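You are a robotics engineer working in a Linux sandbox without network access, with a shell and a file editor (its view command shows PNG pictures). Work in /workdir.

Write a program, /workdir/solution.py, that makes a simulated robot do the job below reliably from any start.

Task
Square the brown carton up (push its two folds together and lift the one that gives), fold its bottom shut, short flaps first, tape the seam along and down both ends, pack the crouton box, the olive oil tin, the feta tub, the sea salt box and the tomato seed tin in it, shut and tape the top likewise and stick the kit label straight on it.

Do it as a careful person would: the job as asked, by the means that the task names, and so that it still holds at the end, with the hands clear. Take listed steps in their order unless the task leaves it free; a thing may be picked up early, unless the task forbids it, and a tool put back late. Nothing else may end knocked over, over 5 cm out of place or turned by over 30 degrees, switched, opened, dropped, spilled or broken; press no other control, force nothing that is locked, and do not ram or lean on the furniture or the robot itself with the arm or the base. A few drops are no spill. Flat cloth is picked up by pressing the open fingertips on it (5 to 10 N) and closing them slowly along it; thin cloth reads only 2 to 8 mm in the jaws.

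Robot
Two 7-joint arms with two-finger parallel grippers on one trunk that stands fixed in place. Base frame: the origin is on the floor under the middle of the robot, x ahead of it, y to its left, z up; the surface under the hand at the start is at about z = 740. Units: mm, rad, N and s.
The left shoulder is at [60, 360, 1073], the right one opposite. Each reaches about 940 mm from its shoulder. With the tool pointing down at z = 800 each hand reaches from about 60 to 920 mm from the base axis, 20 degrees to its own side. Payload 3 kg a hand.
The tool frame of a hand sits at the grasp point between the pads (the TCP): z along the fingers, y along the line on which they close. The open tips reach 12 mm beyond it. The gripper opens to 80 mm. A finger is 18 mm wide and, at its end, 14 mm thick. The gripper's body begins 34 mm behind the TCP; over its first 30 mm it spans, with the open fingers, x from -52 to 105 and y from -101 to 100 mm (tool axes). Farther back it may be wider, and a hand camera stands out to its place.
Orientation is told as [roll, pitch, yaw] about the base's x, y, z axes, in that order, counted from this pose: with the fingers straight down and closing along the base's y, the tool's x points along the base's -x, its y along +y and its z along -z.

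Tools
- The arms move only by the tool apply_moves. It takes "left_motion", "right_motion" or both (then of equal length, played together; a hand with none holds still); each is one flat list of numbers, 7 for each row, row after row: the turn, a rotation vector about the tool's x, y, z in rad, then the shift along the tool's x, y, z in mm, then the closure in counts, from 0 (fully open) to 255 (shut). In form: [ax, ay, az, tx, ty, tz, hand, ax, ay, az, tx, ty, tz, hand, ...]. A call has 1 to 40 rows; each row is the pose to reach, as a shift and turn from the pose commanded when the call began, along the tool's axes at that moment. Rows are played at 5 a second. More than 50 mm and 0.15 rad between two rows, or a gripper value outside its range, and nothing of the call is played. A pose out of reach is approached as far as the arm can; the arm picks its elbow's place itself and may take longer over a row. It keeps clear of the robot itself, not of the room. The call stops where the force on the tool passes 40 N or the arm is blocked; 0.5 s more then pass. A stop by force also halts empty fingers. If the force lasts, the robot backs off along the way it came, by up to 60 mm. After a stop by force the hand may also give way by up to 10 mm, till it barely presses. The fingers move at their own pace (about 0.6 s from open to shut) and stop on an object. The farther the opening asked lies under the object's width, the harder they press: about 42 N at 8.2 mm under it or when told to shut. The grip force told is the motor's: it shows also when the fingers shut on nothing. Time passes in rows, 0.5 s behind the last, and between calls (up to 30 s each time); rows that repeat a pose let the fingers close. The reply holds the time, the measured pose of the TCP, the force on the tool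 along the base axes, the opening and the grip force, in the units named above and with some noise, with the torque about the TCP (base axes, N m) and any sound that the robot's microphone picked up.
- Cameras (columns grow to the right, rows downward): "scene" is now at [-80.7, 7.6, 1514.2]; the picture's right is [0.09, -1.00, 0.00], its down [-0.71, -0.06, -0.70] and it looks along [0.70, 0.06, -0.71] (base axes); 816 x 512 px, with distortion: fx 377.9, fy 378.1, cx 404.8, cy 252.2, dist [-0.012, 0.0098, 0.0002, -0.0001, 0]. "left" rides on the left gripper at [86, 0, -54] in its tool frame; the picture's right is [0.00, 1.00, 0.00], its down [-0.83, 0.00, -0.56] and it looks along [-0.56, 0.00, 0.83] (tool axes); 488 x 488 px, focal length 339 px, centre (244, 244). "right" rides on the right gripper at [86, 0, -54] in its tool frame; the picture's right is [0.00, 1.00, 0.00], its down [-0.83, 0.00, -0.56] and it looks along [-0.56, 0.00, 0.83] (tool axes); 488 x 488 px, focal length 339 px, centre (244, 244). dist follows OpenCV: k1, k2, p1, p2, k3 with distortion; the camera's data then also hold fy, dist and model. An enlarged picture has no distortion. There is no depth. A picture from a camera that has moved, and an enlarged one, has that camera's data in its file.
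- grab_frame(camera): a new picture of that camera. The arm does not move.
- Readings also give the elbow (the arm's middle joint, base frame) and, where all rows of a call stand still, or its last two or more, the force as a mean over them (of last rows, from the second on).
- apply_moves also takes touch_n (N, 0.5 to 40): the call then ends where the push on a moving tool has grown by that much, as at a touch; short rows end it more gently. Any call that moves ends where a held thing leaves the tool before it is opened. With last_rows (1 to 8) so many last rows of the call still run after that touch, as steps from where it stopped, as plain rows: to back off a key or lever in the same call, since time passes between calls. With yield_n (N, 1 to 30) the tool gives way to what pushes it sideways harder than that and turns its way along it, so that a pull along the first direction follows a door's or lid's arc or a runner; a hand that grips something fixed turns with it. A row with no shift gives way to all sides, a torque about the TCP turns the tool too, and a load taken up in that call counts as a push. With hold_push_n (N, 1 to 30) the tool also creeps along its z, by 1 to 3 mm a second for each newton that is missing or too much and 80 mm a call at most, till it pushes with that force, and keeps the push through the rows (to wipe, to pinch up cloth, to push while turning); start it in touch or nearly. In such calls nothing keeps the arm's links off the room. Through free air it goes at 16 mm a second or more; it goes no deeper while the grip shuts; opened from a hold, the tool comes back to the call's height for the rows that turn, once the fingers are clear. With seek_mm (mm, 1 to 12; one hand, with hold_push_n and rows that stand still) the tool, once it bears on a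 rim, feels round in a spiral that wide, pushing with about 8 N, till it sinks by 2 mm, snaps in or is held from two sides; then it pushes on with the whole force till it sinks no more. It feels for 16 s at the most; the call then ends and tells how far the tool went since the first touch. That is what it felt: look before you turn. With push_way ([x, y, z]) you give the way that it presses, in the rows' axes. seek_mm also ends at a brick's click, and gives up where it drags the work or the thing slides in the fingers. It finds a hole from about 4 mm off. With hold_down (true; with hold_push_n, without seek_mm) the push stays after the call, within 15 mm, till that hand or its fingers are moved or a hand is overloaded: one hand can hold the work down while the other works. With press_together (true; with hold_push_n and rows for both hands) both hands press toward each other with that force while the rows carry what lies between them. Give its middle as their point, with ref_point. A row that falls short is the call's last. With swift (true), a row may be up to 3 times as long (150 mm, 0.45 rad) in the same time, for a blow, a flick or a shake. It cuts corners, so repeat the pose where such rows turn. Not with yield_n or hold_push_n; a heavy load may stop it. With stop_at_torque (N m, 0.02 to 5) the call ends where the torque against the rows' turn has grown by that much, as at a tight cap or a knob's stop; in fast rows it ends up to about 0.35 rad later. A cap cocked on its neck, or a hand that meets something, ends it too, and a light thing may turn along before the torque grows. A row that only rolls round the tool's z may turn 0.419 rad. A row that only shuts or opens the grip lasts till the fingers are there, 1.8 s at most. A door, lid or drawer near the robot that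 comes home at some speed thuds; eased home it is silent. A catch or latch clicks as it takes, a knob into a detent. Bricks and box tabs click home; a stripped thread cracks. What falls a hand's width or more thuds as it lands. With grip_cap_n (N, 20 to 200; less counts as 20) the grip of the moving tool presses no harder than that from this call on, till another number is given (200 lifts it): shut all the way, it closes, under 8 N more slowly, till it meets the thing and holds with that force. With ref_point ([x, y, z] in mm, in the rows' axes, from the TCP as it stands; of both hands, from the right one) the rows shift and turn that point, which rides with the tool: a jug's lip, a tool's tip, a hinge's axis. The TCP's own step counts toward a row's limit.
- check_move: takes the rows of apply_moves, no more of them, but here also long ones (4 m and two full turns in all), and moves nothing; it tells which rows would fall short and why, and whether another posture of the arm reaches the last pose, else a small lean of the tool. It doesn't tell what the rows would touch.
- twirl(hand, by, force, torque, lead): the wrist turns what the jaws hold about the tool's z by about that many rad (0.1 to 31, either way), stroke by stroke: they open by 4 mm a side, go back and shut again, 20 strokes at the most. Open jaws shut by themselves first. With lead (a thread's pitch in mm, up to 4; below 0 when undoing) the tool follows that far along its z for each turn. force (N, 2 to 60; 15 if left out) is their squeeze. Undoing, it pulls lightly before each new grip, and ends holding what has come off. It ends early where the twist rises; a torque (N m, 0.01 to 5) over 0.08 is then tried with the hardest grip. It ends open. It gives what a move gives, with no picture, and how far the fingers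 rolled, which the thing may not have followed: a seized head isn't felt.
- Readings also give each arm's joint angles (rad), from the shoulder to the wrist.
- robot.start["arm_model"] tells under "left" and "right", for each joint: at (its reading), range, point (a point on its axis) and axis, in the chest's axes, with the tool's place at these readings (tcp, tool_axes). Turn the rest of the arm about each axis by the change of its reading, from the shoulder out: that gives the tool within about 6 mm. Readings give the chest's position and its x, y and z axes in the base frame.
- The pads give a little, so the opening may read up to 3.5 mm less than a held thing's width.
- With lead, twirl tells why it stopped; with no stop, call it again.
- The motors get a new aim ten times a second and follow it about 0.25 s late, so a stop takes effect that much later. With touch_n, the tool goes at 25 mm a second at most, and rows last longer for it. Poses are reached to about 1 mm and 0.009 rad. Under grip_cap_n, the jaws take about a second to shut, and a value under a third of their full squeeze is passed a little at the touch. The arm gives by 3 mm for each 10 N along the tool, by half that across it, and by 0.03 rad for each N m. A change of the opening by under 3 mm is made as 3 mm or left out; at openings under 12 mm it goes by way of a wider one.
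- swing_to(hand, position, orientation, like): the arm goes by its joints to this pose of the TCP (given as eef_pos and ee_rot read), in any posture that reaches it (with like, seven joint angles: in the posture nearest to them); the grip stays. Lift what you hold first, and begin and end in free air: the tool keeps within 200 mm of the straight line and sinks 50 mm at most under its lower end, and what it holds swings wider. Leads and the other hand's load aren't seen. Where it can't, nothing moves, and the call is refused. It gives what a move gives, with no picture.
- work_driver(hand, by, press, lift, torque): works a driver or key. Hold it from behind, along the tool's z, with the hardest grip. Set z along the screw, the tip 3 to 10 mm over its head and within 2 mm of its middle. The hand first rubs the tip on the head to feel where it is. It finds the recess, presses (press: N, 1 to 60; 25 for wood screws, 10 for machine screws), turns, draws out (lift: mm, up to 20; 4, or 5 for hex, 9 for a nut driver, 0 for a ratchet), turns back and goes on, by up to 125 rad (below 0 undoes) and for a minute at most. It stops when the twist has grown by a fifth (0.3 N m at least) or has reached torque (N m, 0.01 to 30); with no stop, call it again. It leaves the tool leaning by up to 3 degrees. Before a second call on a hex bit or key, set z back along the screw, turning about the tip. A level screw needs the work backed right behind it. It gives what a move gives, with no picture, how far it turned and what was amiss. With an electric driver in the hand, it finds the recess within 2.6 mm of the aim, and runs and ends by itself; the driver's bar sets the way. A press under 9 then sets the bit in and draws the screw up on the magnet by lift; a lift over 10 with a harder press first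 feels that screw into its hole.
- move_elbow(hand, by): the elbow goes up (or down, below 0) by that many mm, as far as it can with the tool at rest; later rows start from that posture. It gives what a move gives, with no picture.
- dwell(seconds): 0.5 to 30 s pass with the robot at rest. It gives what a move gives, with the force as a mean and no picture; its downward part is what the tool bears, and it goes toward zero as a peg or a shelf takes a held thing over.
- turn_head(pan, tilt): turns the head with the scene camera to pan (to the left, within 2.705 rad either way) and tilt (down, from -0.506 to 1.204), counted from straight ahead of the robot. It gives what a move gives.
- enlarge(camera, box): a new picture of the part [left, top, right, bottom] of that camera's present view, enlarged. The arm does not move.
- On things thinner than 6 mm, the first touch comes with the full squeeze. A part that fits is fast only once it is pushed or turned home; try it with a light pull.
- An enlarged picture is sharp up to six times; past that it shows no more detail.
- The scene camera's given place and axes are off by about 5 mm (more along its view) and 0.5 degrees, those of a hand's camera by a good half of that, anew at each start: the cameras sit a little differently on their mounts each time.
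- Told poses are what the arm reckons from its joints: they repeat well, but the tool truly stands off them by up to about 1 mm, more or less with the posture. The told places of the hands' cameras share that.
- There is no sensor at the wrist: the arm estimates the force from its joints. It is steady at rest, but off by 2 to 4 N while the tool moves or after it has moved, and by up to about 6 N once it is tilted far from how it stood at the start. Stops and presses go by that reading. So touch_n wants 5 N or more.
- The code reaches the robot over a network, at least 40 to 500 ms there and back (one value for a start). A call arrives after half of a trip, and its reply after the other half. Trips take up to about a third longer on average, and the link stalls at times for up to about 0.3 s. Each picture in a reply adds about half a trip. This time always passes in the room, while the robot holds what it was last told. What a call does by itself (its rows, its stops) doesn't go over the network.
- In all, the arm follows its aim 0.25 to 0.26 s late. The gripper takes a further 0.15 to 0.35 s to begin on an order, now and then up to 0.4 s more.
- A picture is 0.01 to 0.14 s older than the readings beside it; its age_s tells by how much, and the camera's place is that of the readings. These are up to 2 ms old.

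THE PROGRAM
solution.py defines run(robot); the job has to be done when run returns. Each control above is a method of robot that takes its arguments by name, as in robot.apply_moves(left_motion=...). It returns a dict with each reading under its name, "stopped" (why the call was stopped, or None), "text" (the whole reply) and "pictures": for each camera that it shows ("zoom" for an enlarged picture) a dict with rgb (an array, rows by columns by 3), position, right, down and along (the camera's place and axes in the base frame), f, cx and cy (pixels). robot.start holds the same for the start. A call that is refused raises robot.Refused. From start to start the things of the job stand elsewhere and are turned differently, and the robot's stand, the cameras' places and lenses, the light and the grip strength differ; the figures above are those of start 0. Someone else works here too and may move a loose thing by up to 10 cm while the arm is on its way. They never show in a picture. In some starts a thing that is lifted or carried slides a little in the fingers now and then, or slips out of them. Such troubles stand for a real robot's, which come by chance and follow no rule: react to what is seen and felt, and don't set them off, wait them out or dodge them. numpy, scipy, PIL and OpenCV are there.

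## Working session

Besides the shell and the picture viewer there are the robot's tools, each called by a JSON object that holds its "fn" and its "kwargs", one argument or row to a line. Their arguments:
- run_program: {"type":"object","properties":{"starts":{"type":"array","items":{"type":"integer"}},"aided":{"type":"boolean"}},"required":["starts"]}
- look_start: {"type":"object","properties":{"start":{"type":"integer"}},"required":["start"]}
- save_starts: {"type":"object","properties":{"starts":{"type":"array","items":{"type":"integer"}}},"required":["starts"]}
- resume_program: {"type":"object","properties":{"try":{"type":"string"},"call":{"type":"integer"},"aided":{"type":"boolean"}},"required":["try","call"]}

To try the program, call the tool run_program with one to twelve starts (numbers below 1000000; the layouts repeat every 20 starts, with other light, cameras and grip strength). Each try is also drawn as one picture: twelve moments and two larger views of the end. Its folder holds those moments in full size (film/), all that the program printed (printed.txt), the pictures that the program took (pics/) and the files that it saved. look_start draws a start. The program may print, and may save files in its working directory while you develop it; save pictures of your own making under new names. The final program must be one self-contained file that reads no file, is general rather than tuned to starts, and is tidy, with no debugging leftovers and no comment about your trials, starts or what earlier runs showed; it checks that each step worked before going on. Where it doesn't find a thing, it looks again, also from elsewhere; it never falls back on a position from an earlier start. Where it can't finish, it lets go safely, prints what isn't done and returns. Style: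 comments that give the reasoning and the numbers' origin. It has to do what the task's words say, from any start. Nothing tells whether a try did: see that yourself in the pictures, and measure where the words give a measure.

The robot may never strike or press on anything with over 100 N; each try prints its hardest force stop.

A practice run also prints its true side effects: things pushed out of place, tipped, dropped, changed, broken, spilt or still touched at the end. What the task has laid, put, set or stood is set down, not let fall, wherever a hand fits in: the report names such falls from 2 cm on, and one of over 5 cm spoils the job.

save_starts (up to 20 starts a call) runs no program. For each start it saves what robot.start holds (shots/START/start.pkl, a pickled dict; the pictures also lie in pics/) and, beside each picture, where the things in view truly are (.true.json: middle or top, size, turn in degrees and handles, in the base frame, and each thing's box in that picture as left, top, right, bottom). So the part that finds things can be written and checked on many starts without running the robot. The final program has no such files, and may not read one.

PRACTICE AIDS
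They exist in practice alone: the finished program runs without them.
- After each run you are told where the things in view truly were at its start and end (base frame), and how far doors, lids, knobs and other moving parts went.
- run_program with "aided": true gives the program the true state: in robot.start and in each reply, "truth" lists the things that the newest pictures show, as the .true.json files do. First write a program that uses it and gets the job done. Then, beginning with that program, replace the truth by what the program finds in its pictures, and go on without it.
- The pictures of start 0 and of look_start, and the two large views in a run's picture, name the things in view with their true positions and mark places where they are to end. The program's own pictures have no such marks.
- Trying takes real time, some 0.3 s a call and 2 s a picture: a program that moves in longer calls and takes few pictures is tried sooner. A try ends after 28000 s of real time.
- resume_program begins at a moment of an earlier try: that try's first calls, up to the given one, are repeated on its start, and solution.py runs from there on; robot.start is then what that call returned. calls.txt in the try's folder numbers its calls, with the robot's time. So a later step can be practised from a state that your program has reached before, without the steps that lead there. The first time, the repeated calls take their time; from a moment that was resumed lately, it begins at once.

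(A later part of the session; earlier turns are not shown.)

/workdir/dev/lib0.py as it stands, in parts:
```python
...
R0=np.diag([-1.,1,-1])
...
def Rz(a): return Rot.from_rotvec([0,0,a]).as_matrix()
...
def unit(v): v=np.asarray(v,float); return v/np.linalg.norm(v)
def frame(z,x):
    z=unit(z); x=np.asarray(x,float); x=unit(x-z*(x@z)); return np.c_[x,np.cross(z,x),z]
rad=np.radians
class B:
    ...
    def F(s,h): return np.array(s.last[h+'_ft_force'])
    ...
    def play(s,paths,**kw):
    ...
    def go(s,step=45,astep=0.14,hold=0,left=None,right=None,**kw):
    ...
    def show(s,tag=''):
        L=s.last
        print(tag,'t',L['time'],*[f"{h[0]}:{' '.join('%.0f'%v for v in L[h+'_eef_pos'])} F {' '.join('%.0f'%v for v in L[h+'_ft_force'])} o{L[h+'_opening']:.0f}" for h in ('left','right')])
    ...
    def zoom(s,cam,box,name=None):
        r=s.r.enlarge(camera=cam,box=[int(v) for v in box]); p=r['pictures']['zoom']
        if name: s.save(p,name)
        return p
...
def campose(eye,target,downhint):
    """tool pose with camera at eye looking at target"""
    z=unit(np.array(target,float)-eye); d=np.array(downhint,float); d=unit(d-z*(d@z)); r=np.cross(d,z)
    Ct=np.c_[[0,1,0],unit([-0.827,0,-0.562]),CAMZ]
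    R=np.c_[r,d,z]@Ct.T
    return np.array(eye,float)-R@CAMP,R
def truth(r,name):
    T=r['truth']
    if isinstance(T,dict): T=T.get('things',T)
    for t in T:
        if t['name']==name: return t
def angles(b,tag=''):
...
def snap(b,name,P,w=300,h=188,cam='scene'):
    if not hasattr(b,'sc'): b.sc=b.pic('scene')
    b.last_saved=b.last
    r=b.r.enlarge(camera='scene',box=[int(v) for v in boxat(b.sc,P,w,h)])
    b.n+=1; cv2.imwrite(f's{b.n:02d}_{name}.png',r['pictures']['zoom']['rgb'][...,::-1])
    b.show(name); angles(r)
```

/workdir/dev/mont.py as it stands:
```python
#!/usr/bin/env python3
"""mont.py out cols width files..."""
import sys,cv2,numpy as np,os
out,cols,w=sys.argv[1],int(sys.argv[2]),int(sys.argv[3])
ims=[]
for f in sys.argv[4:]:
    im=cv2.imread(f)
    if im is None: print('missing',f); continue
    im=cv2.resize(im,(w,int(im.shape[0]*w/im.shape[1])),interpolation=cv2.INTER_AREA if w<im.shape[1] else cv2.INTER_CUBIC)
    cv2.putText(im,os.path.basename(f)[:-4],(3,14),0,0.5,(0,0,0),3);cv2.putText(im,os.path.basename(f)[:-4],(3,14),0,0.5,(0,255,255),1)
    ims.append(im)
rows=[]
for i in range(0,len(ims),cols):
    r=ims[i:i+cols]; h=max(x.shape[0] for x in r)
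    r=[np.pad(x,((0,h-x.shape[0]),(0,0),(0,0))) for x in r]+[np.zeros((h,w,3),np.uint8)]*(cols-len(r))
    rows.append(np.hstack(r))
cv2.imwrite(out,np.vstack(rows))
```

{"fn": "run_program", "kwargs": {
  "starts": [4],
  "aided": true
}}

```text
start 4: the program ran to its end; ended at 72 s after 47 calls; force stops 1, the hardest at 45 N; side effects: none; picture: runs/006_start4/film.png
truly, at the start (base frame, mm): crouton box middle [308.0, 208.0, 760.0], turned 171.0 degrees; brown carton inside top [374.0, 5.0, 828.0], turned -90.0 degrees; olive oil tin middle [323.0, 390.0, 756.0], turned 52.0 degrees; feta tub middle [449.0, 220.0, 758.0], turned -157.0 degrees; sea salt box middle [461.0, 337.0, 756.0], turned -136.0 degrees; tomato seed tin middle [303.0, -574.0, 751.0], turned -4.0 degrees; kit label middle [554.0, 250.0, 815.0], turned -90.0 degrees; leaflet middle [793.0, -110.0, 873.0], turned -90.0 degrees; brown carton back top flap middle [513.0, -165.0, 752.0], turned to 0.0 degrees (shut 90.0, open 0.0); label feeder middle [580.0, 250.0, 777.0], turned -90.0 degrees; brown carton back wall middle [419.0, -165.0, 752.0], turned to 178.0 degrees (shut 90.0, open 0.0); brown carton front top flap middle [513.0, 5.0, 742.0], turned to 0.0 degrees (shut 90.0, open 0.0); brown carton left top flap middle [509.0, 40.0, 749.0], turned to 0.0 degrees (shut 90.0, open 0.0); brown carton left wall middle [419.0, 40.0, 749.0], turned to 2.0 degrees (shut 90.0, open 0.0); green tape gun middle [448.0, -406.0, 769.0], turned 2.0 degrees; brown carton back bottom flap middle [325.0, -165.0, 752.0], turned to 0.0 degrees (shut 90.0, open 0.0)
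truly, at the end (base frame, mm): brown carton middle [421.0, 15.0, 742.0], turned -89.0 degrees; crouton box middle [308.0, 208.0, 760.0], turned 171.0 degrees; brown carton inside top [376.0, 15.0, 829.0], turned -89.0 degrees; olive oil tin middle [323.0, 390.0, 756.0], turned 52.0 degrees; feta tub middle [449.0, 220.0, 758.0], turned -157.0 degrees; sea salt box middle [461.0, 337.0, 756.0], turned -136.0 degrees; tomato seed tin middle [303.0, -574.0, 751.0], turned -4.0 degrees; kit label middle [554.0, 250.0, 815.0], turned -90.0 degrees; green tape gun middle [448.0, -406.0, 769.0], turned 2.0 degrees; label feeder middle [580.0, 250.0, 777.0], turned -90.0 degrees; brown carton right wall middle [423.0, -190.0, 745.0], turned to 2.0 degrees (shut 90.0, open 0.0); brown carton right bottom flap middle [333.0, -190.0, 745.0], turned to 0.0 degrees (shut 90.0, open 0.0); brown carton left wall middle [421.0, 51.0, 749.0], turned to 2.0 degrees (shut 90.0, open 0.0); brown carton back wall middle [423.0, -154.0, 752.0], turned to 178.0 degrees (shut 90.0, open 0.0); brown carton left bottom flap middle [331.0, 50.0, 748.0], turned to 0.2 degrees (shut 90.0, open 0.0); brown carton back bottom flap middle [329.0, -155.0, 751.0], turned to 0.3 degrees (shut 90.0, open 0.0)
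truly, parts that move: brown carton back top flap turns from 90 (shut) to 0 (open) degrees: 0 at the start, 0 to 0.4 on the way, 0.4 at the end; brown carton back wall turns from 90 (shut) to 0 (open) degrees: 178 at the start, 177.9 to 178 on the way, 178 at the end; brown carton front top flap turns from 90 (shut) to 0 (open) degrees: 0 at the start, 0 to 0 on the way, -0 at the end; brown carton left top flap turns from 90 (shut) to 0 (open) degrees: 0 at the start, 0 to 0.2 on the way, 0.2 at the end; brown carton left wall turns from 90 (shut) to 0 (open) degrees: 2 at the start, 2 to 2.1 on the way, 2 at the end; brown carton back bottom flap turns from 90 (shut) to 0 (open) degrees: 0 at the start, 0 to 0.4 on the way, 0.3 at the end; brown carton left bottom flap turns from 90 (shut) to 0 (open) degrees: 0 at the start, 0 to 0.2 on the way, 0.2 at the end; brown carton front bottom flap turns from 90 (shut) to 0 (open) degrees: 0 at the start, 0 to 0 on the way, -0 at the end
38 754 F 0 6 1 o0 r:400 -260 761 F 1 -7 -0 o51
pressed t 7.7 l:400 138 754 F 0 6 1 o0 r:400 -260 761 F 1 -7 -0 o51
     C 419 7 742 y-90 t0; bw=178; lw=2
th10 t 9.6 l:400 138 754 F -0 7 1 o0 r:400 -260 785 F -0 -7 0 o51
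     C 420 8 748 y-90 t3; bw=178; lw=2
th20 t 11.5 l:400 140 754 F -0 12 2 o0 r:400 -255 815 F -1 -13 -0 o52
     C 419 11 757 y-90 t7; bw=178; lw=2
th30 t 13.4 l:400 144 754 F -1 21 3 o0 r:401 -246 844 F 1 -26 2 o53
     C 420 15 765 y-90 t11; bw=178; lw=2
STOP stopped in row 5 (right hand): the force on the tool passed its limit at 45 N (the readings are from after the stop); the commanded pose is now the measured one
th45 t 15.0 l:400 147 754 F 0 -2 1 o0 r:403 -236 865 F -1 -1 -0 o64
     C 421 15 747 y-89 t2; bw=178; lw=2
th60 t 18.1 l:400 147 754 F 1 -1 1 o0 r:399 -179 909 F 2 -1 -1 o50
     C 421 15 742 y-89 t0; bw=178; lw=2
th75 t 20.4 l:400 147 754 F 1 -1 1 o0 r:399 -140 928 F 2 -2 -1 o50
     C 421 15 742 y-89 t0; bw=178; lw=2
down t 21.8 l:400 147 754 F 0 -1 0 o0 r:399 -138 923 F 1 -1 -2 o50
     C 421 15 742 y-89 t0; bw=178; lw=2
leftgone t 24.6 l:399 269 957 F 1 -1 -0 o0 r:400 -138 923 F -1 0 -0 o50
     C 421 15 742 y-89 t0; bw=178; lw=2
th90 t 27.0 l:399 269 958 F 1 0 1 o0 r:399 -95 929 F -0 -1 -1 o50
     C 421 15 742 y-89 t0; bw=178; lw=2
th105 t 29.3 l:399 269 958 F 1 0 1 o0 r:399 -52 922 F -1 -1 -1 o50
     C 421 15 742 y-89 t0; bw=178; lw=2
th120 t 31.6 l:399 269 958 F 0 -0 1 o0 r:399 -11 904 F 0 -1 -0 o50
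     C 421 15 742 y-89 t0; bw=178; lw=2
back110 t 33.7 l:399 269 958 F -0 -0 -0 o0 r:399 -30 936 F -1 -0 -1 o50
     C 421 15 742 y-89 t0; bw=178; lw=2
back100 t 35.9 l:399 269 958 F -0 -0 -0 o0 r:399 -61 944 F 0 -2 -1 o50
     C 421 15 742 y-89 t0; bw=178; lw=2
back90 t 38.0 l:399 269 958 F -0 -0 -0 o0 r:399 -93 946 F 1 1 -2 o50
     C 421 15 742 y-89 t0; bw=178; lw=2
back80 t 40.1 l:399 269 958 F -0 -0 -0 o0 r:400 -125 944 F 0 0 -0 o50
     C 421 15 742 y-89 t0; bw=178; lw=2
back70 t 42.2 l:399 269 958 F -0 -0 -0 o0 r:399 -156 935 F 2 -0 -3 o50
     C 421 15 742 y-89 t0; bw=178; lw=2
back60 t 44.5 l:399 269 958 F -0 -0 -0 o0 r:399 -185 921 F -1 0 0 o50
     C 421 15 742 y-89 t0; bw=178; lw=2
back50 t 46.6 l:399 269 958 F -0 0 -0 o0 r:400 -212 902 F 1 2 0 o50
     C 421 15 742 y-89 t0; bw=178
released t 50.9 l:399 269 958 F -0 -0 -0 o0 r:399 -332 1000 F 1 -1 -3 o50
     C 421 15 742 y-89 t0; bw=178; lw=2
released20 t 71.7 l:399 269 958 F -0 -0 -0 o0 r:399 -332 1000 F 1 -1 -3 o50
     C 421 15 742 y-89 t0; bw=178; lw=2
```

```bash
cd /workdir/runs/006*; head -20 printed.txt; ../../dev/mont.py /tmp/a.png 5 320 s[0-9]*.png
```

```text
 t 5.8 l:400 142 754 F -1 -1 0 o0 r:400 -271 761 F 1 1 -1 o50
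 t 7.7 l:400 138 754 F 0 6 1 o0 r:400 -260 761 F 1 -7 -0 o51
pressed t 7.7 l:400 138 754 F 0 6 1 o0 r:400 -260 761 F 1 -7 -0 o51
     C 419 7 742 y-90 t0; bw=178; lw=2
th10 t 9.6 l:400 138 754 F -0 7 1 o0 r:400 -260 785 F -0 -7 0 o51
     C 420 8 748 y-90 t3; bw=178; lw=2
th20 t 11.5 l:400 140 754 F -0 12 2 o0 r:400 -255 815 F -1 -13 -0 o52
     C 419 11 757 y-90 t7; bw=178; lw=2
th30 t 13.4 l:400 144 754 F -1 21 3 o0 r:401 -246 844 F 1 -26 2 o53
     C 420 15 765 y-90 t11; bw=178; lw=2
STOP stopped in row 5 (right hand): the force on the tool passed its limit at 45 N (the readings are from after the stop); the commanded pose is now the measured one
th45 t 15.0 l:400 147 754 F 0 -2 1 o0 r:403 -236 865 F -1 -1 -0 o64
     C 421 15 747 y-89 t2; bw=178; lw=2
th60 t 18.1 l:400 147 754 F 1 -1 1 o0 r:399 -179 909 F 2 -1 -1 o50
     C 421 15 742 y-89 t0; bw=178; lw=2
th75 t 20.4 l:400 147 754 F 1 -1 1 o0 r:399 -140 928 F 2 -2 -1 o50
     C 421 15 742 y-89 t0; bw=178; lw=2
down t 21.8 l:400 147 754 F 0 -1 0 o0 r:399 -138 923 F 1 -1 -2 o50
     C 421 15 742 y-89 t0; bw=178; lw=2
leftgone t 24.6 l:399 269 957 F 1 -1 -0 o0 r:400 -138 923 F -1 0 -0 o50
```

View /tmp/a.png

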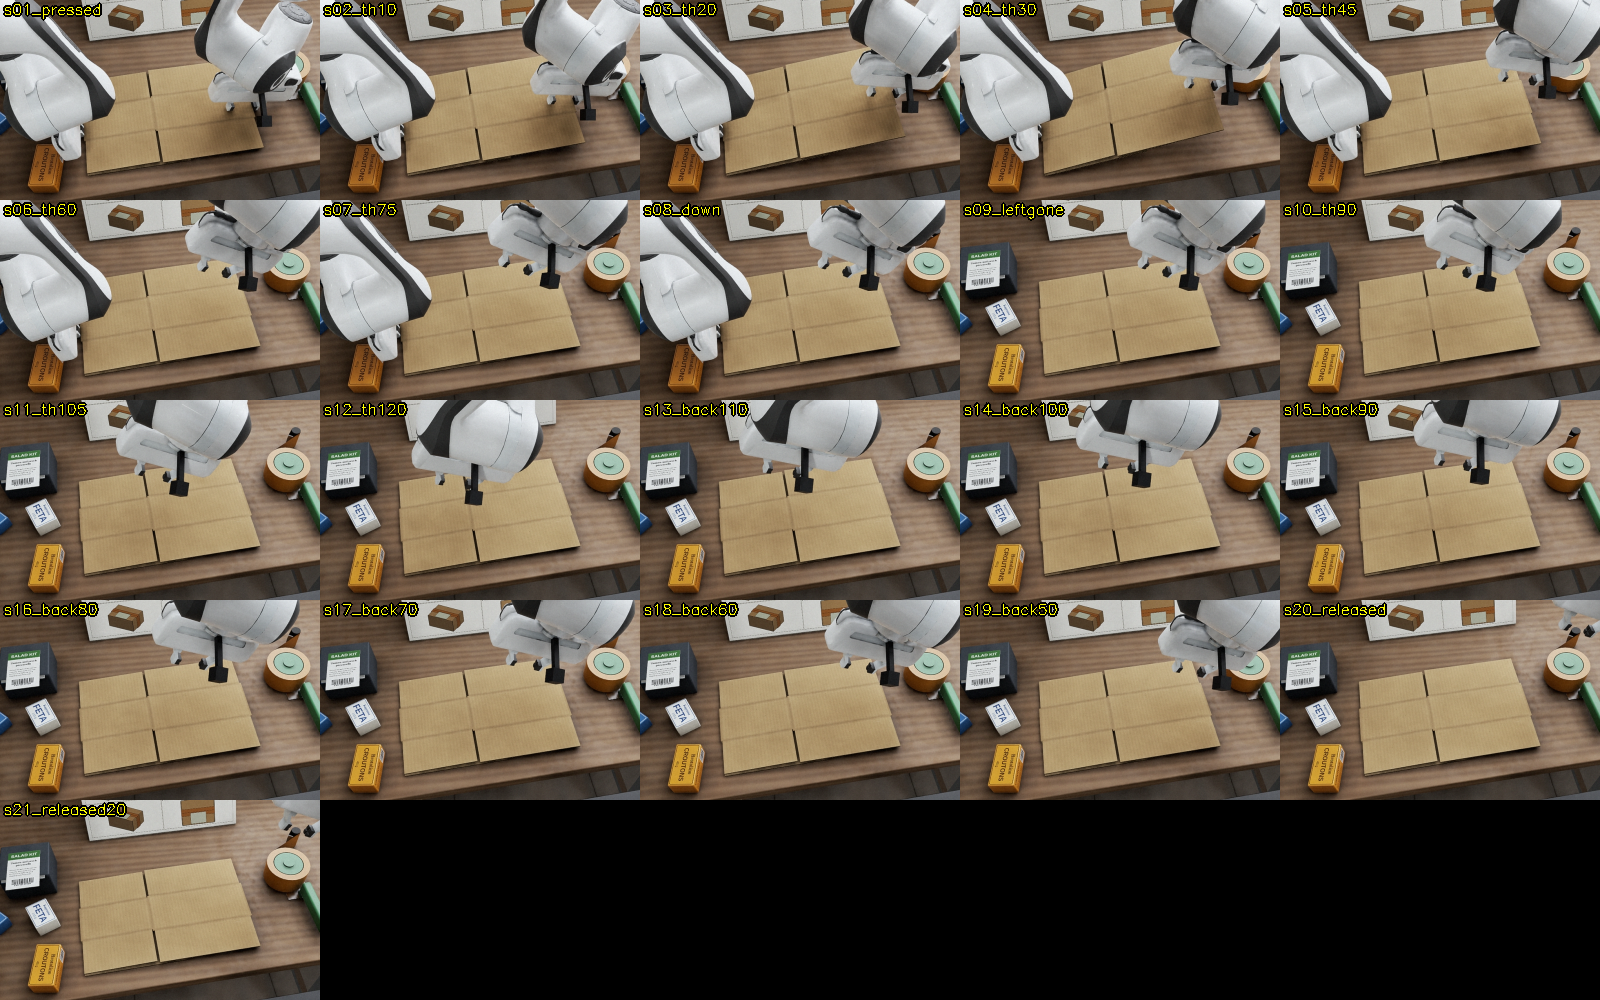

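```bash
cd /workdir; cat > dev/e5.py <<'EOF'
def run(robot):
    b=B(robot)
    X=419
    C=[X,-50,830]
    def hand(side,kind,phi,y,zlow):
        # side +1 left; phi>0 leans outward; y of inner tip edge, zlow lowest point
        z=[0,-side*np.sin(phi),-np.cos(phi)]
        R=frame(z,[0,1,0] if kind=='x' else [-1,0,0])
        w=9 if kind=='x' else 14
        inw=np.array([0,-side*np.cos(phi),np.sin(phi)])
        p=np.array([X,y,zlow+w*abs(np.sin(phi))+w*np.sin(phi)])-np.array(z)*12-inw*w
        return p,R,255
    yl=125
    for lk,lp,rk,rp in [('x',10,'x',-10),('x',4,'x',-10),('y',4,'x',-10),('x',4,'x',0),('x',0,'x',-20),('y',0,'y',0)]:
        L=lambda y,z:hand(1,lk,rad(lp),y,z); Rt=lambda y,z:hand(-1,rk,rad(rp),y,z)
        yr=yl-412
        b.go(left=L(yl+12,850),right=Rt(yr-12,850))
        b.go(left=L(yl+8,760),right=Rt(yr-8,760))
        b.go(left=L(yl+8,740.3),right=Rt(yr-8,742),step=8,hold=1)
        b.go(left=L(yl-1,740.3),right=Rt(yr+2,742),step=4,hold=1)
        b.go(right=Rt(yr+2,762),step=8,hold=1)
        Fs=[]
        for d in range(2,26,2):
            b.go(left=L(yl-1-d/2,740.3),right=Rt(yr+2+d/2,762),hold=1)
            Fs.append(round((b.F('left')[1]-b.F('right')[1])/2))
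            if b.last['stopped'] or Fs[-1]>33 or Fs[-1]<max(Fs)-3: break
        print(lk,lp,rk,rp,Fs)
        snap(b,'v',C)
        b.go(left=L(yl,740.3),right=Rt(yr,745),step=5,hold=1)
        b.go(left=L(yl+8,742),right=Rt(yr-8,745),step=5,hold=1)
        b.go(left=L(yl+12,850),right=Rt(yr-12,850))
        r=robot.grab_frame(camera='scene'); angles(r)
        t=truth(r,'brown carton left wall') or truth(r,'brown carton left bottom flap')
        yl=t['centre'][1]+85; X=419
EOF
cat dev/lib0.py dev/e5.py > solution.py
```

```text
(no output)
```

{"fn": "run_program", "kwargs": {
  "starts": [4],
  "aided": true
}}

```text
start 4: the program ran to its end; ended at 146 s after 133 calls; force stops 5, the hardest at 57 N; side effects: none; picture: runs/007_start4/film.png
truly, at the start (base frame, mm): crouton box middle [308.0, 208.0, 760.0], turned 171.0 degrees; brown carton inside top [374.0, 5.0, 828.0], turned -90.0 degrees; olive oil tin middle [323.0, 390.0, 756.0], turned 52.0 degrees; feta tub middle [449.0, 220.0, 758.0], turned -157.0 degrees; sea salt box middle [461.0, 337.0, 756.0], turned -136.0 degrees; tomato seed tin middle [303.0, -574.0, 751.0], turned -4.0 degrees; kit label middle [554.0, 250.0, 815.0], turned -90.0 degrees; leaflet middle [793.0, -110.0, 873.0], turned -90.0 degrees; brown carton back top flap middle [513.0, -165.0, 752.0], turned to 0.0 degrees (shut 90.0, open 0.0); label feeder middle [580.0, 250.0, 777.0], turned -90.0 degrees; brown carton back wall middle [419.0, -165.0, 752.0], turned to 178.0 degrees (shut 90.0, open 0.0); brown carton front top flap middle [513.0, 5.0, 742.0], turned to 0.0 degrees (shut 90.0, open 0.0); brown carton left top flap middle [509.0, 40.0, 749.0], turned to 0.0 degrees (shut 90.0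, open 0.0); brown carton left wall middle [419.0, 40.0, 749.0], turned to 2.0 degrees (shut 90.0, open 0.0); green tape gun middle [448.0, -406.0, 769.0], turned 2.0 degrees; brown carton back bottom flap middle [325.0, -165.0, 752.0], turned to 0.0 degrees (shut 90.0, open 0.0)
truly, at the end (base frame, mm): brown carton middle [416.0, -20.0, 742.0], turned -90.0 degrees; crouton box middle [308.0, 208.0, 760.0], turned 171.0 degrees; brown carton inside top [372.0, -20.0, 828.0], turned -90.0 degrees; olive oil tin middle [323.0, 390.0, 756.0], turned 52.0 degrees; feta tub middle [449.0, 220.0, 758.0], turned -157.0 degrees; sea salt box middle [461.0, 337.0, 756.0], turned -136.0 degrees; kit label middle [554.0, 250.0, 815.0], turned -90.0 degrees; green tape gun middle [448.0, -408.0, 769.0], turned 3.0 degrees; brown carton left wall middle [416.0, 15.0, 749.0], turned to 2.0 degrees (shut 90.0, open 0.0); brown carton right wall middle [417.0, -225.0, 745.0], turned to 2.0 degrees (shut 90.0, open 0.0); brown carton left top flap middle [506.0, 15.0, 749.0], turned to 0.0 degrees (shut 90.0, open 0.0); brown carton left bottom flap middle [326.0, 15.0, 749.0], turned to 0.0 degrees (shut 90.0, open 0.0); brown carton back wall middle [417.0, -190.0, 752.0], turned to 178.0 degrees (shut 90.0, open 0.0); brown carton right top flap middle [507.0, -225.0, 745.0], turned to 0.0 degrees (shut 90.0, open 0.0); brown carton right bottom flap middle [327.0, -225.0, 745.0], turned to 0.0 degrees (shut 90.0, open 0.0); brown carton back top flap middle [511.0, -190.0, 752.0], turned to 0.1 degrees (shut 90.0, open 0.0)
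truly, parts that move: brown carton back top flap turns from 90 (shut) to 0 (open) degrees: 0 at the start, 0 to 0.1 on the way, 0.1 at the end; brown carton back wall turns from 90 (shut) to 0 (open) degrees: 178 at the start, 170.9 to 178 on the way, 178 at the end; brown carton front top flap turns from 90 (shut) to 0 (open) degrees: 0 at the start, 0 to 0.2 on the way, 0.2 at the end; brown carton left top flap turns from 90 (shut) to 0 (open) degrees: 0 at the start, 0 to 0 on the way, 0 at the end; brown carton left wall turns from 90 (shut) to 0 (open) degrees: 2 at the start, 2 to 9.1 on the way, 2 at the end; brown carton back bottom flap turns from 90 (shut) to 0 (open) degrees: 0 at the start, 0 to 0 on the way, 0 at the end; brown carton left bottom flap turns from 90 (shut) to 0 (open) degrees: 0 at the start, 0 to 0 on the way, 0 at the end; brown carton front bottom flap turns from 90 (shut) to 0 (open) degrees: 0 at the start, 0 to 0 on the way, 0 at the end
x 10 x -10 [5, 8, 10, 11, 15, 18, 21, 22, 25, 27, 30, 32]
v t 22.4 l:419 134 754 F -2 33 6 o0 r:418 -292 776 F 0 -32 3 o0
     C 419 4 742 y-90 t0; bw=171; lw=9
     C 419 5 742 y-90 t0; bw=178; lw=2
STOP stopped in row 4 (left hand): the force on the tool passed its limit at 40 N (the readings are from after the stop); the commanded pose is now the measured one
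x 4 x -10 [6, 9, 12, 12, 15, 17, 20, 23, 25, 28, 31, 34]
v t 44.9 l:419 134 753 F 1 34 6 o0 r:418 -292 776 F 0 -34 2 o0
     C 418 5 742 y-90 t0; bw=171; lw=9
     C 418 5 742 y-90 t0; bw=178; lw=2
y 4 x -10 [4, 8, 9, 10, 13, 15, 18, 20, 22, 24, 27, 30]
v t 69.3 l:420 138 753 F 2 29 7 o0 r:418 -291 776 F 2 -30 3 o0
     C 419 5 742 y-90 t0; bw=171; lw=9
     C 419 5 742 y-90 t0; bw=178; lw=2
STOP stopped in row 4 (left hand): the force on the tool passed its limit at 44 N (the readings are from after the stop); the commanded pose is now the measured one
x 4 x 0 [0, -1, 0, 0, 0, -1, -1, 0, 0, 0, 0, 0]
v t 93.9 l:420 121 753 F 1 -0 0 o0 r:419 -282 774 F 0 -0 -0 o0
     C 419 -8 742 y-90 t0; bw=178; lw=2
STOP stopped in row 6 (right hand): the force on the tool passed its limit at 40 N (the readings are from after the stop); the commanded pose is now the measured one
     C 421 -19 742 y-91 t0; bw=178; lw=2
x 0 x -20 [8, 10, 13, 14, 17, 20, 22, 25, 27, 29, 32, 34]
v t 117.0 l:419 110 752 F 2 35 8 o0 r:418 -315 776 F 2 -33 4 o0
     C 417 -19 742 y-90 t0; bw=171; lw=9
     C 416 -19 742 y-90 t0; bw=178; lw=2
STOP stopped in row 4 (right hand): the force on the tool passed its limit at 57 N (the readings are from after the stop); the commanded pose is now the measured one
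STOP stopped in row 5 (right hand): the force on the tool passed its limit at 45 N (the readings are from after the stop); the commanded pose is now the measured one
y 0 y 0 [5, 6, 9, 11, 14, 15, 19, 20, 24, 27, 29, 31]
v t 141.6 l:419 112 754 F -2 31 12 o0 r:420 -321 775 F 0 -30 1 o0
     C 417 -20 742 y-90 t0; bw=173; lw=7
     C 416 -20 742 y-90 t0; bw=178; lw=2
```

```bash
cd /workdir
cat > dev/e6.py <<'EOF'
def run(robot):
    b=B(robot)
    X=419
    C=[X,-80,830]
    def hand(side,phi,y,z,up):
        zz=np.array([0,-side*np.sin(phi),-np.cos(phi)])
        R=frame(zz,[0,side,0])
        inw=np.array([0,-side*np.cos(phi),np.sin(phi)])
        return np.array([X,y,z])-zz*(12-up)-inw*9,R,255
    L=lambda y,z,phi=10:hand(1,rad(phi),y,z,2); Rt=lambda y,z,phi=-12:hand(-1,rad(phi),y,z,9)
    yl,yr=125,-285
    b.go(left=L(yl+12,850),right=Rt(yr-12,850))
    b.go(left=L(yl+8,756),right=Rt(yr-8,761))
    b.go(left=L(yl+8,746),right=Rt(yr-8,751),step=3,hold=1)
    b.go(left=L(yl-2,746),right=Rt(yr+2,751),step=3,hold=1); b.show()
    def state(th,tau=None):
        tau=max(0,min(th-55,0.55*(th-25))) if tau is None else tau
        t,u=rad(th),rad(tau); Bz=745; By=-115
        sq=np.interp(th,[2,8,14,25,60,90],[2,4,3,0,-2,-3])
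        A=np.array([By+240*np.cos(u),Bz+1+240*np.sin(u)]); Cc=np.array([By-170*np.cos(t-u),Bz+170*np.sin(t-u)])
        d=unit(A-Cc); A=A-d*sq; Cc=Cc+d*sq
        al=np.degrees(np.arctan2(-d[1],d[0]))
        lp=np.interp(th-tau,[55,80],[10,28]); rp=np.interp(th,[0,50,90,130],[-12,-20,-5,15])
        return L(A[0],A[1],lp),Rt(Cc[0],Cc[1],rp)
    cur=[2]
    def to(th,tau=None):
        ths=np.linspace(cur[0],th,int(abs(th-cur[0])/2.5)+2)[1:]; cur[0]=th
        S=[state(t) for t in ths]; S+=S[-1:]*2
        b.play({'left':[s[0] for s in S],'right':[s[1] for s in S]})
        snap(b,f'th{th}',C)
    for th in (10,20,40,55,70,90,80,70,90,105,120,110,100,90): to(th)
    # lay on the front wall
    S=[state(90,tau) for tau in np.linspace(35,10,12)]
    b.play({'left':[s[0] for s in S],'right':[s[1] for s in S]}); snap(b,'laid',C)
    b.go(left=(b.cmd['left'][0]+[0,40,20],),right=(b.cmd['right'][0]+[0,-120,20],),step=8)
    b.go(left=(b.cmd['left'][0]+[0,100,200],),right=(b.cmd['right'][0]+[0,-100,100],))
    snap(b,'released',C)
    b.last=robot.dwell(seconds=15)
    snap(b,'released20',C)
EOF
cat dev/lib0.py dev/e6.py > solution.py
```

```text
(no output)
```

{"fn": "run_program", "kwargs": {
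  "starts": [4],
  "aided": true
}}

```text
start 4: the program ran to its end; ended at 66 s after 40 calls; force stops 0; side effects: none; picture: runs/008_start4/film.png
truly, at the start (base frame, mm): crouton box middle [308.0, 208.0, 760.0], turned 171.0 degrees; brown carton inside top [374.0, 5.0, 828.0], turned -90.0 degrees; olive oil tin middle [323.0, 390.0, 756.0], turned 52.0 degrees; feta tub middle [449.0, 220.0, 758.0], turned -157.0 degrees; sea salt box middle [461.0, 337.0, 756.0], turned -136.0 degrees; tomato seed tin middle [303.0, -574.0, 751.0], turned -4.0 degrees; kit label middle [554.0, 250.0, 815.0], turned -90.0 degrees; leaflet middle [793.0, -110.0, 873.0], turned -90.0 degrees; brown carton back top flap middle [513.0, -165.0, 752.0], turned to 0.0 degrees (shut 90.0, open 0.0); label feeder middle [580.0, 250.0, 777.0], turned -90.0 degrees; brown carton back wall middle [419.0, -165.0, 752.0], turned to 178.0 degrees (shut 90.0, open 0.0); brown carton front top flap middle [513.0, 5.0, 742.0], turned to 0.0 degrees (shut 90.0, open 0.0); brown carton left top flap middle [509.0, 40.0, 749.0], turned to 0.0 degrees (shut 90.0, open 0.0); brown carton left wall middle [419.0, 40.0, 749.0], turned to 2.0 degrees (shut 90.0, open 0.0); green tape gun middle [448.0, -406.0, 769.0], turned 2.0 degrees; brown carton back bottom flap middle [325.0, -165.0, 752.0], turned to 0.0 degrees (shut 90.0, open 0.0)
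truly, at the end (base frame, mm): brown carton middle [419.0, 5.0, 742.0], turned -90.0 degrees; crouton box middle [308.0, 208.0, 760.0], turned 171.0 degrees; olive oil tin middle [323.0, 390.0, 756.0], turned 52.0 degrees; feta tub middle [449.0, 220.0, 758.0], turned -157.0 degrees; sea salt box middle [461.0, 337.0, 756.0], turned -136.0 degrees; tomato seed tin middle [303.0, -574.0, 751.0], turned -4.0 degrees; kit label middle [554.0, 250.0, 815.0], turned -90.0 degrees; green tape gun middle [448.0, -406.0, 769.0], turned 2.0 degrees; brown carton left wall middle [419.0, 75.0, 813.0], turned to 53.2 degrees (shut 90.0, open 0.0); label feeder middle [580.0, 250.0, 777.0], turned -90.0 degrees; brown carton left bottom flap middle [329.0, 76.0, 813.0], turned to 0.0 degrees (shut 90.0, open 0.0); brown carton left top flap middle [509.0, 75.0, 813.0], turned to 0.0 degrees (shut 90.0, open 0.0); brown carton right wall middle [419.0, -168.0, 811.0], turned to 53.2 degrees (shut 90.0, open 0.0); brown carton back wall middle [419.0, -97.0, 882.0], turned to 126.8 degrees (shut 90.0, open 0.0); brown carton right top flap middle [509.0, -168.0, 811.0], turned to -0.0 degrees (shut 90.0, open 0.0); brown carton right bottom flap middle [329.0, -167.0, 811.0], turned to -0.0 degrees (shut 90.0, open 0.0)
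truly, parts that move: brown carton back top flap turns from 90 (shut) to 0 (open) degrees: 0 at the start, 0 to 0.1 on the way, 0.1 at the end; brown carton back wall turns from 90 (shut) to 0 (open) degrees: 178 at the start, 60.3 to 178 on the way, 126.8 at the end; brown carton front top flap turns from 90 (shut) to 0 (open) degrees: 0 at the start, 0 to 0 on the way, 0 at the end; brown carton left top flap turns from 90 (shut) to 0 (open) degrees: 0 at the start, 0 to 0 on the way, 0 at the end; brown carton left wall turns from 90 (shut) to 0 (open) degrees: 2 at the start, 2 to 119.7 on the way, 53.2 at the end; brown carton back bottom flap turns from 90 (shut) to 0 (open) degrees: 0 at the start, 0 to 0.1 on the way, 0.1 at the end; brown carton left bottom flap turns from 90 (shut) to 0 (open) degrees: 0 at the start, 0 to 0 on the way, 0 at the end; brown carton front bottom flap turns from 90 (shut) to 0 (open) degrees: 0 at the start, 0 to 0 on the way, 0 at the end
 t 7.3 l:418 136 755 F 1 3 1 o0 r:419 -293 756 F 0 -5 1 o0
th10 t 9.1 l:419 137 754 F 0 10 2 o0 r:418 -290 779 F 0 -11 -1 o0
     C 419 7 748 y-90 t3; bw=178; lw=2
th20 t 11.3 l:419 139 754 F -1 10 3 o0 r:418 -285 807 F 1 -12 1 o0
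     C 419 9 757 y-90 t7; bw=178; lw=2
th40 t 14.2 l:418 137 754 F 0 2 0 o0 r:419 -255 860 F -1 -3 0 o0
     C 419 5 743 y-90 t0; bw=141; lw=39
th55 t 16.7 l:419 138 754 F 1 2 0 o0 r:419 -222 891 F 0 -0 -1 o0
     C 419 5 742 y-90 t0; bw=125; lw=55
th70 t 19.2 l:419 130 816 F 1 2 -2 o0 r:419 -223 890 F 1 -2 -1 o0
     C 419 2 773 y-90 t15; bw=111; lw=69; rw=69
th90 t 22.1 l:419 95 892 F 1 3 0 o0 r:419 -224 888 F 1 -1 -0 o0
     C 419 -14 811 y-90 t35; bw=91; lw=89; rw=89
th80 t 24.2 l:419 116 855 F -1 0 1 o0 r:419 -224 889 F 1 -2 0 o0
     C 419 -4 793 y-90 t25; bw=101; lw=79; rw=79
th70 t 26.3 l:419 130 816 F 0 1 1 o0 r:419 -223 890 F 1 -1 0 o0
     C 419 3 773 y-90 t15; bw=111; lw=69; rw=69
th90 t 29.2 l:419 96 892 F -0 2 0 o0 r:419 -225 888 F 0 -2 0 o0
     C 419 -14 811 y-90 t36; bw=91; lw=89; rw=89
th105 t 31.8 l:419 72 921 F -1 2 1 o0 r:419 -210 896 F 0 -1 -1 o0
     C 419 -24 826 y-90 t45; bw=76; lw=104; rw=104
th120 t 34.3 l:419 47 943 F -1 0 1 o0 r:419 -192 903 F 0 -1 -1 o0
     C 419 -37 838 y-90 t54; bw=60; lw=120; rw=120
th110 t 36.4 l:419 65 929 F -1 0 2 o0 r:419 -204 899 F 1 -1 -2 o0
     C 419 -28 830 y-90 t48; bw=70; lw=110; rw=110
th100 t 38.5 l:419 80 912 F 0 -0 2 o0 r:419 -215 894 F 2 0 0 o0
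     C 419 -21 822 y-90 t42; bw=81; lw=99; rw=99
th90 t 40.6 l:419 96 892 F -1 0 -1 o0 r:418 -224 888 F 0 -0 0 o0
     C 419 -13 812 y-90 t36; bw=91; lw=89; rw=89
laid t 43.7 l:419 136 791 F -1 -2 2 o0 r:419 -156 917 F 1 -2 -2 o0
     C 419 5 742 y-90 t0; bw=100; lw=80; rw=80
released t 50.0 l:420 276 1012 F -2 0 1 o0 r:419 -376 1038 F -1 2 -2 o0
     C 419 5 742 y-90 t0; bw=127; lw=53; rw=53
released20 t 65.7 l:420 276 1012 F -2 0 1 o0 r:419 -376 1038 F -1 2 -2 o0
     C 419 5 742 y-90 t0; bw=127; lw=53; rw=53
```

```bash
cd /workdir/runs/008*; ../../dev/mont.py /tmp/a.png 5 300 s[0-9]*.png
```

```text
(no output)
```

View /tmp/a.png

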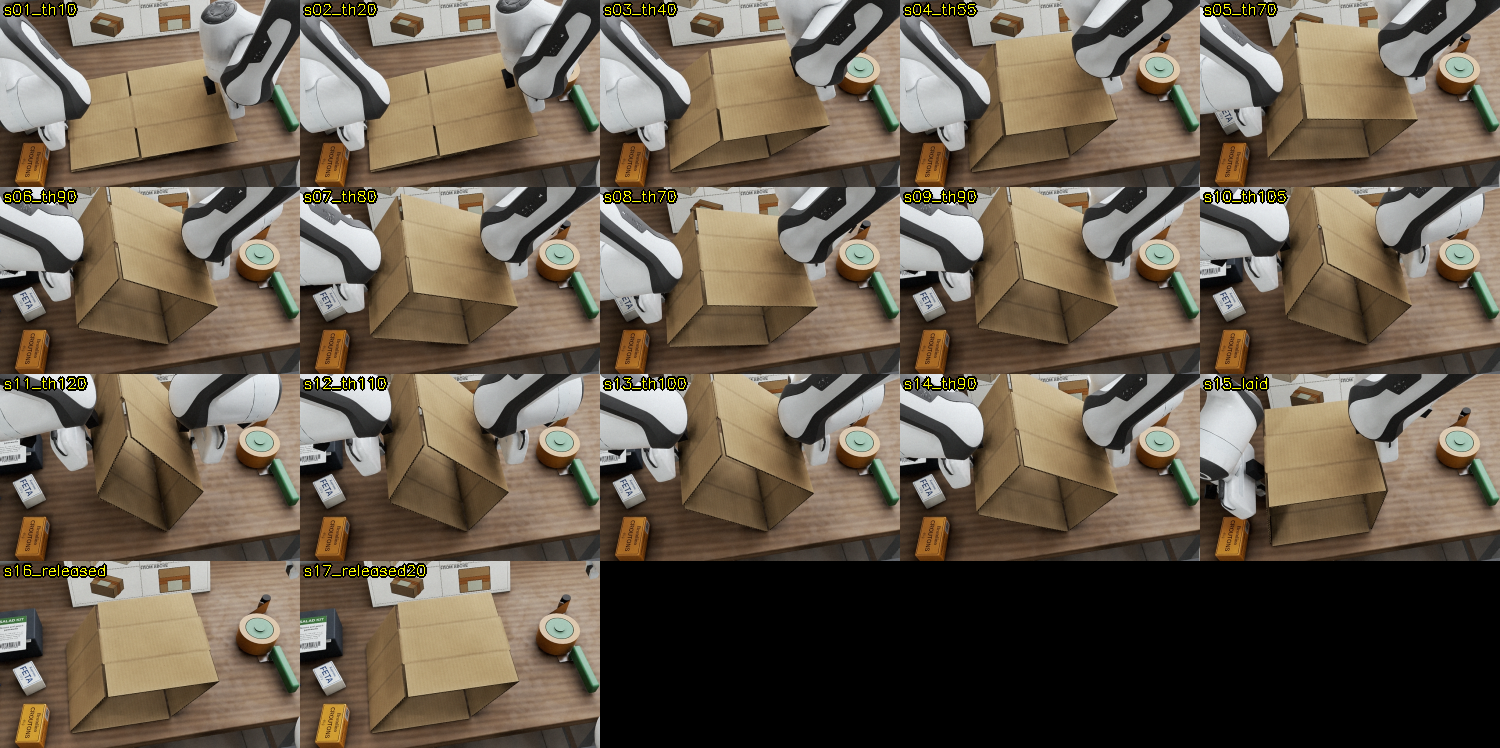

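```bash
cd /workdir
cat > dev/e7.py <<'EOF'
def run(robot):
    b=B(robot)
    G0=Rz(rad(2)); O=np.array([594.7,-449.7,769.])
    gp=np.array([-173.6,34.8,0])
    b.go(right=([420,-421,900],G0@R0,0))
    b.go(right=(O+G0@gp,G0@R0,100),step=20,hold=2)
    b.go(right=(None,None,255),hold=4); b.show('grip'); print(b.last['right_finger_force'])
    def gun(o,lean):
        # lean>0: handle toward -x (leading)
        a=np.array([np.sin(lean),0,-np.cos(lean)]); k=np.array([0,-1,0.]); G=np.c_[a,np.cross(k,a),k]
        return np.array(o)+G@gp,G@R0,255
    b.go(right=([420,-421,800],None),step=8,hold=3); b.show('lift')
    p,R=campose(np.array([450,-60,860.]),[450,-400,790],[0,0,1])
    b.go(left=(p+[0,0,100],R)); b.go(left=(p,R))
    def v(n):
        b.show(n); print('     T',b.last['right_torque'],[l for l in b.last['text'].split('\n') if 'sound' in l]); b.n+=1; b.zoom('left',[94,120,394,330],f's{b.n:02d}_{n}')
    v('lifted')
    b.go(right=([420,-421,1050],None))
    b.go(right=(None,Rz(rad(-90))@R0))
    b.go(right=gun([540,-380,860],rad(0)),hold=3); print(b.last['right_joint angles']); v('hang')
    b.go(right=gun([540,-380,775],rad(0)),step=20)
    b.go(right=gun([540,-380,735],rad(0)),step=2,touch_n=5); v('touch')
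    z=(b.cmd['right'][0]-gun([0,0,0],0)[0])[2]; print('z',z)
    b.go(right=gun([540,-380,z-1.5],rad(0)),step=2,hold=2); v('press')
    for x in (520,490,450): b.go(right=gun([x,-380,z-1.5],rad(0)),step=5,hold=2); v(f'x{x}')
    b.go(right=gun([440,-380,z+20],rad(0)),step=4,hold=2); v('up20')
    b.go(right=gun([410,-380,z+30],rad(-20)),step=4,astep=0.04,hold=2); v('up30')
    b.go(right=gun([410,-380,z+40],rad(-45)),step=4,astep=0.04,hold=2); v('l45')
    b.go(right=gun([410,-380,z+55],rad(-70)),step=4,astep=0.04,hold=2); v('l70')
    b.go(right=gun([400,-380,z+65],rad(-90)),step=4,astep=0.04,hold=2); v('l90')
    b.go(right=gun([360,-380,z+90],rad(-90)),step=4,astep=0.04,hold=2); v('pull')
    b.go(right=gun([360,-380,z+130],rad(0)),hold=2); v('end')
    snap(b,'scene',[450,-380,760],150,94)
EOF
cat dev/lib0.py dev/e7.py > solution.py
```

```text
(no output)
```

{"fn": "run_program", "kwargs": {
  "starts": [4],
  "aided": true
}}

```text
start 4: the program ran to its end; ended at 57 s after 38 calls; force stops 2, the hardest at 51 N; side effects: kit gun is still touched; picture: runs/009_start4/film.png
truly, at the start (base frame, mm): crouton box middle [308.0, 208.0, 760.0], turned 171.0 degrees; brown carton inside top [374.0, 5.0, 828.0], turned -90.0 degrees; olive oil tin middle [323.0, 390.0, 756.0], turned 52.0 degrees; feta tub middle [449.0, 220.0, 758.0], turned -157.0 degrees; sea salt box middle [461.0, 337.0, 756.0], turned -136.0 degrees; tomato seed tin middle [303.0, -574.0, 751.0], turned -4.0 degrees; kit label middle [554.0, 250.0, 815.0], turned -90.0 degrees; leaflet middle [793.0, -110.0, 873.0], turned -90.0 degrees; brown carton back top flap middle [513.0, -165.0, 752.0], turned to 0.0 degrees (shut 90.0, open 0.0); label feeder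 middle [580.0, 250.0, 777.0], turned -90.0 degrees; brown carton back wall middle [419.0, -165.0, 752.0], turned to 178.0 degrees (shut 90.0, open 0.0); brown carton front top flap middle [513.0, 5.0, 742.0], turned to 0.0 degrees (shut 90.0, open 0.0); brown carton left top flap middle [509.0, 40.0, 749.0], turned to 0.0 degrees (shut 90.0, open 0.0); brown carton left wall middle [419.0, 40.0, 749.0], turned to 2.0 degrees (shut 90.0, open 0.0); green tape gun middle [448.0, -406.0, 769.0], turned 2.0 degrees; brown carton back bottom flap middle [325.0, -165.0, 752.0], turned to 0.0 degrees (shut 90.0, open 0.0)
truly, at the end (base frame, mm): crouton box middle [308.0, 208.0, 760.0], turned 171.0 degrees; brown carton inside top [374.0, 5.0, 828.0], turned -90.0 degrees; olive oil tin middle [323.0, 390.0, 756.0], turned 52.0 degrees; feta tub middle [449.0, 220.0, 758.0], turned -157.0 degrees; sea salt box middle [461.0, 337.0, 756.0], turned -136.0 degrees; kit label middle [554.0, 250.0, 815.0], turned -90.0 degrees; green tape gun middle [413.0, -380.0, 1023.0], turned 101.0 degrees; brown carton back wall middle [419.0, -165.0, 752.0], turned to 178.0 degrees (shut 90.0, open 0.0); brown carton back top flap middle [513.0, -165.0, 752.0], turned to 0.0 degrees (shut 90.0, open 0.0); brown carton back bottom flap middle [325.0, -165.0, 752.0], turned to 0.0 degrees (shut 90.0, open 0.0); brown carton right bottom flap middle [329.0, -200.0, 745.0], turned to -0.0 degrees (shut 90.0, open 0.0); brown carton front top flap middle [513.0, 5.0, 742.0], turned to 0.0 degrees (shut 90.0, open 0.0); brown carton left wall middle [419.0, 40.0, 749.0], turned to 2.0 degrees (shut 90.0, open 0.0); brown carton left top flap middle [509.0, 40.0, 749.0], turned to 0.0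 degrees (shut 90.0, open 0.0); brown carton front bottom flap middle [325.0, 5.0, 742.0], turned to 0.0 degrees (shut 90.0, open 0.0); brown carton left bottom flap middle [329.0, 40.0, 749.0], turned to 0.0 degrees (shut 90.0, open 0.0)
truly, parts that move: brown carton back top flap turns from 90 (shut) to 0 (open) degrees: 0 at the start, 0 to 0 on the way, 0 at the end; brown carton back wall turns from 90 (shut) to 0 (open) degrees: 178 at the start, 178 to 178 on the way, 178 at the end; brown carton front top flap turns from 90 (shut) to 0 (open) degrees: 0 at the start, 0 to 0 on the way, 0 at the end; brown carton left top flap turns from 90 (shut) to 0 (open) degrees: 0 at the start, 0 to 0 on the way, 0 at the end; brown carton left wall turns from 90 (shut) to 0 (open) degrees: 2 at the start, 2 to 2 on the way, 2 at the end; brown carton back bottom flap turns from 90 (shut) to 0 (open) degrees: 0 at the start, 0 to 0 on the way, 0 at the end; brown carton front bottom flap turns from 90 (shut) to 0 (open) degrees: 0 at the start, 0 to 0 on the way, 0 at the end; brown carton left bottom flap turns from 90 (shut) to 0 (open) degrees: 0 at the start, 0 to 0 on the way, 0 at the end
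grip t 6.5 l:613 336 1060 F 2 0 0 o80 r:420 -421 769 F -2 1 8 o22
42.0
lift t 8.5 l:613 336 1060 F 2 -0 1 o80 r:420 -421 799 F 1 0 -5 o22
lifted t 12.9 l:450 -159 881 F -2 -2 2 o80 r:420 -421 799 F 2 -0 -7 o22
     T [0.07, 0.35, 0.05] []
[-0.284, 0.393, -0.192, 2.023, 1.258, 1.92, 0.66]
hang t 21.6 l:450 -159 881 F -3 -0 1 o80 r:575 -380 1034 F 2 -4 -4 o22
     T [-0.17, -0.12, 0.47] []
STOP stopped in row 16 (right hand): the force on the tool changed by as much as was asked; the commanded pose now lies on the row's line, as far along as the tool got
touch t 27.0 l:450 -159 881 F -2 -1 1 o80 r:575 -380 921 F 2 -4 -5 o22
     T [-0.21, -0.02, 0.41] []
z 747.6999999999999
press t 28.3 l:450 -159 881 F -2 -1 1 o80 r:575 -380 921 F 2 -3 4 o22
     T [-0.31, 0.07, 0.45] []
x520 t 30.2 l:450 -159 881 F -2 -1 1 o80 r:554 -380 921 F 3 -6 3 o22
     T [-0.03, 0.19, 0.59] []
x490 t 32.5 l:450 -159 881 F -2 -1 1 o80 r:524 -380 921 F 2 -3 1 o22
     T [-0.09, -0.03, 0.36] []
x450 t 35.2 l:450 -159 881 F -2 -1 0 o80 r:485 -380 921 F 1 -2 3 o22
     T [-0.09, 0.21, 0.33] []
up20 t 37.4 l:450 -159 881 F -2 -1 0 o80 r:474 -380 941 F 2 -3 -6 o22
     T [0.0, -0.02, 0.39] []
up30 t 40.5 l:450 -159 881 F -1 -2 1 o80 r:502 -381 929 F 1 -4 -4 o22
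     T [-0.19, 0.01, 0.45] []
l45 t 45.2 l:450 -159 881 F -3 -2 1 o80 r:557 -380 886 F 3 -4 -7 o22
     T [0.16, -0.14, 0.53] []
l70 t 49.5 l:449 -159 881 F -3 0 1 o80 r:589 -380 841 F 8 -6 26 o22
     T [-0.26, 0.29, 0.5] []
STOP stopped in row 4 (right hand): the force on the tool passed its limit at 51 N (the readings are from after the stop); the commanded pose is now the measured one
l90 t 50.8 l:449 -159 881 F -4 -2 2 o80 r:590 -380 839 F 1 -4 0 o22
     T [-0.07, -0.1, 0.37] []
STOP stopped in row 9 (right hand): the force on the tool passed its limit at 42 N (the readings are from after the stop); the commanded pose is now the measured one
pull t 53.4 l:449 -159 881 F -4 -2 2 o80 r:577 -379 838 F 2 -5 -1 o22
     T [-0.31, -0.39, 0.51] []
end t 56.5 l:450 -159 881 F -2 -2 1 o80 r:395 -380 1051 F 2 -4 -6 o22
     T [0.01, -0.01, 0.46] []
scene t 56.5 l:450 -159 881 F -2 -2 1 o80 r:395 -380 1051 F 2 -4 -6 o22
     bw=178; lw=2
```

```bash
cd /workdir/runs/009*; ../../dev/mont.py /tmp/a.png 4 380 s[0-9]*.png
```

```text
(no output)
```

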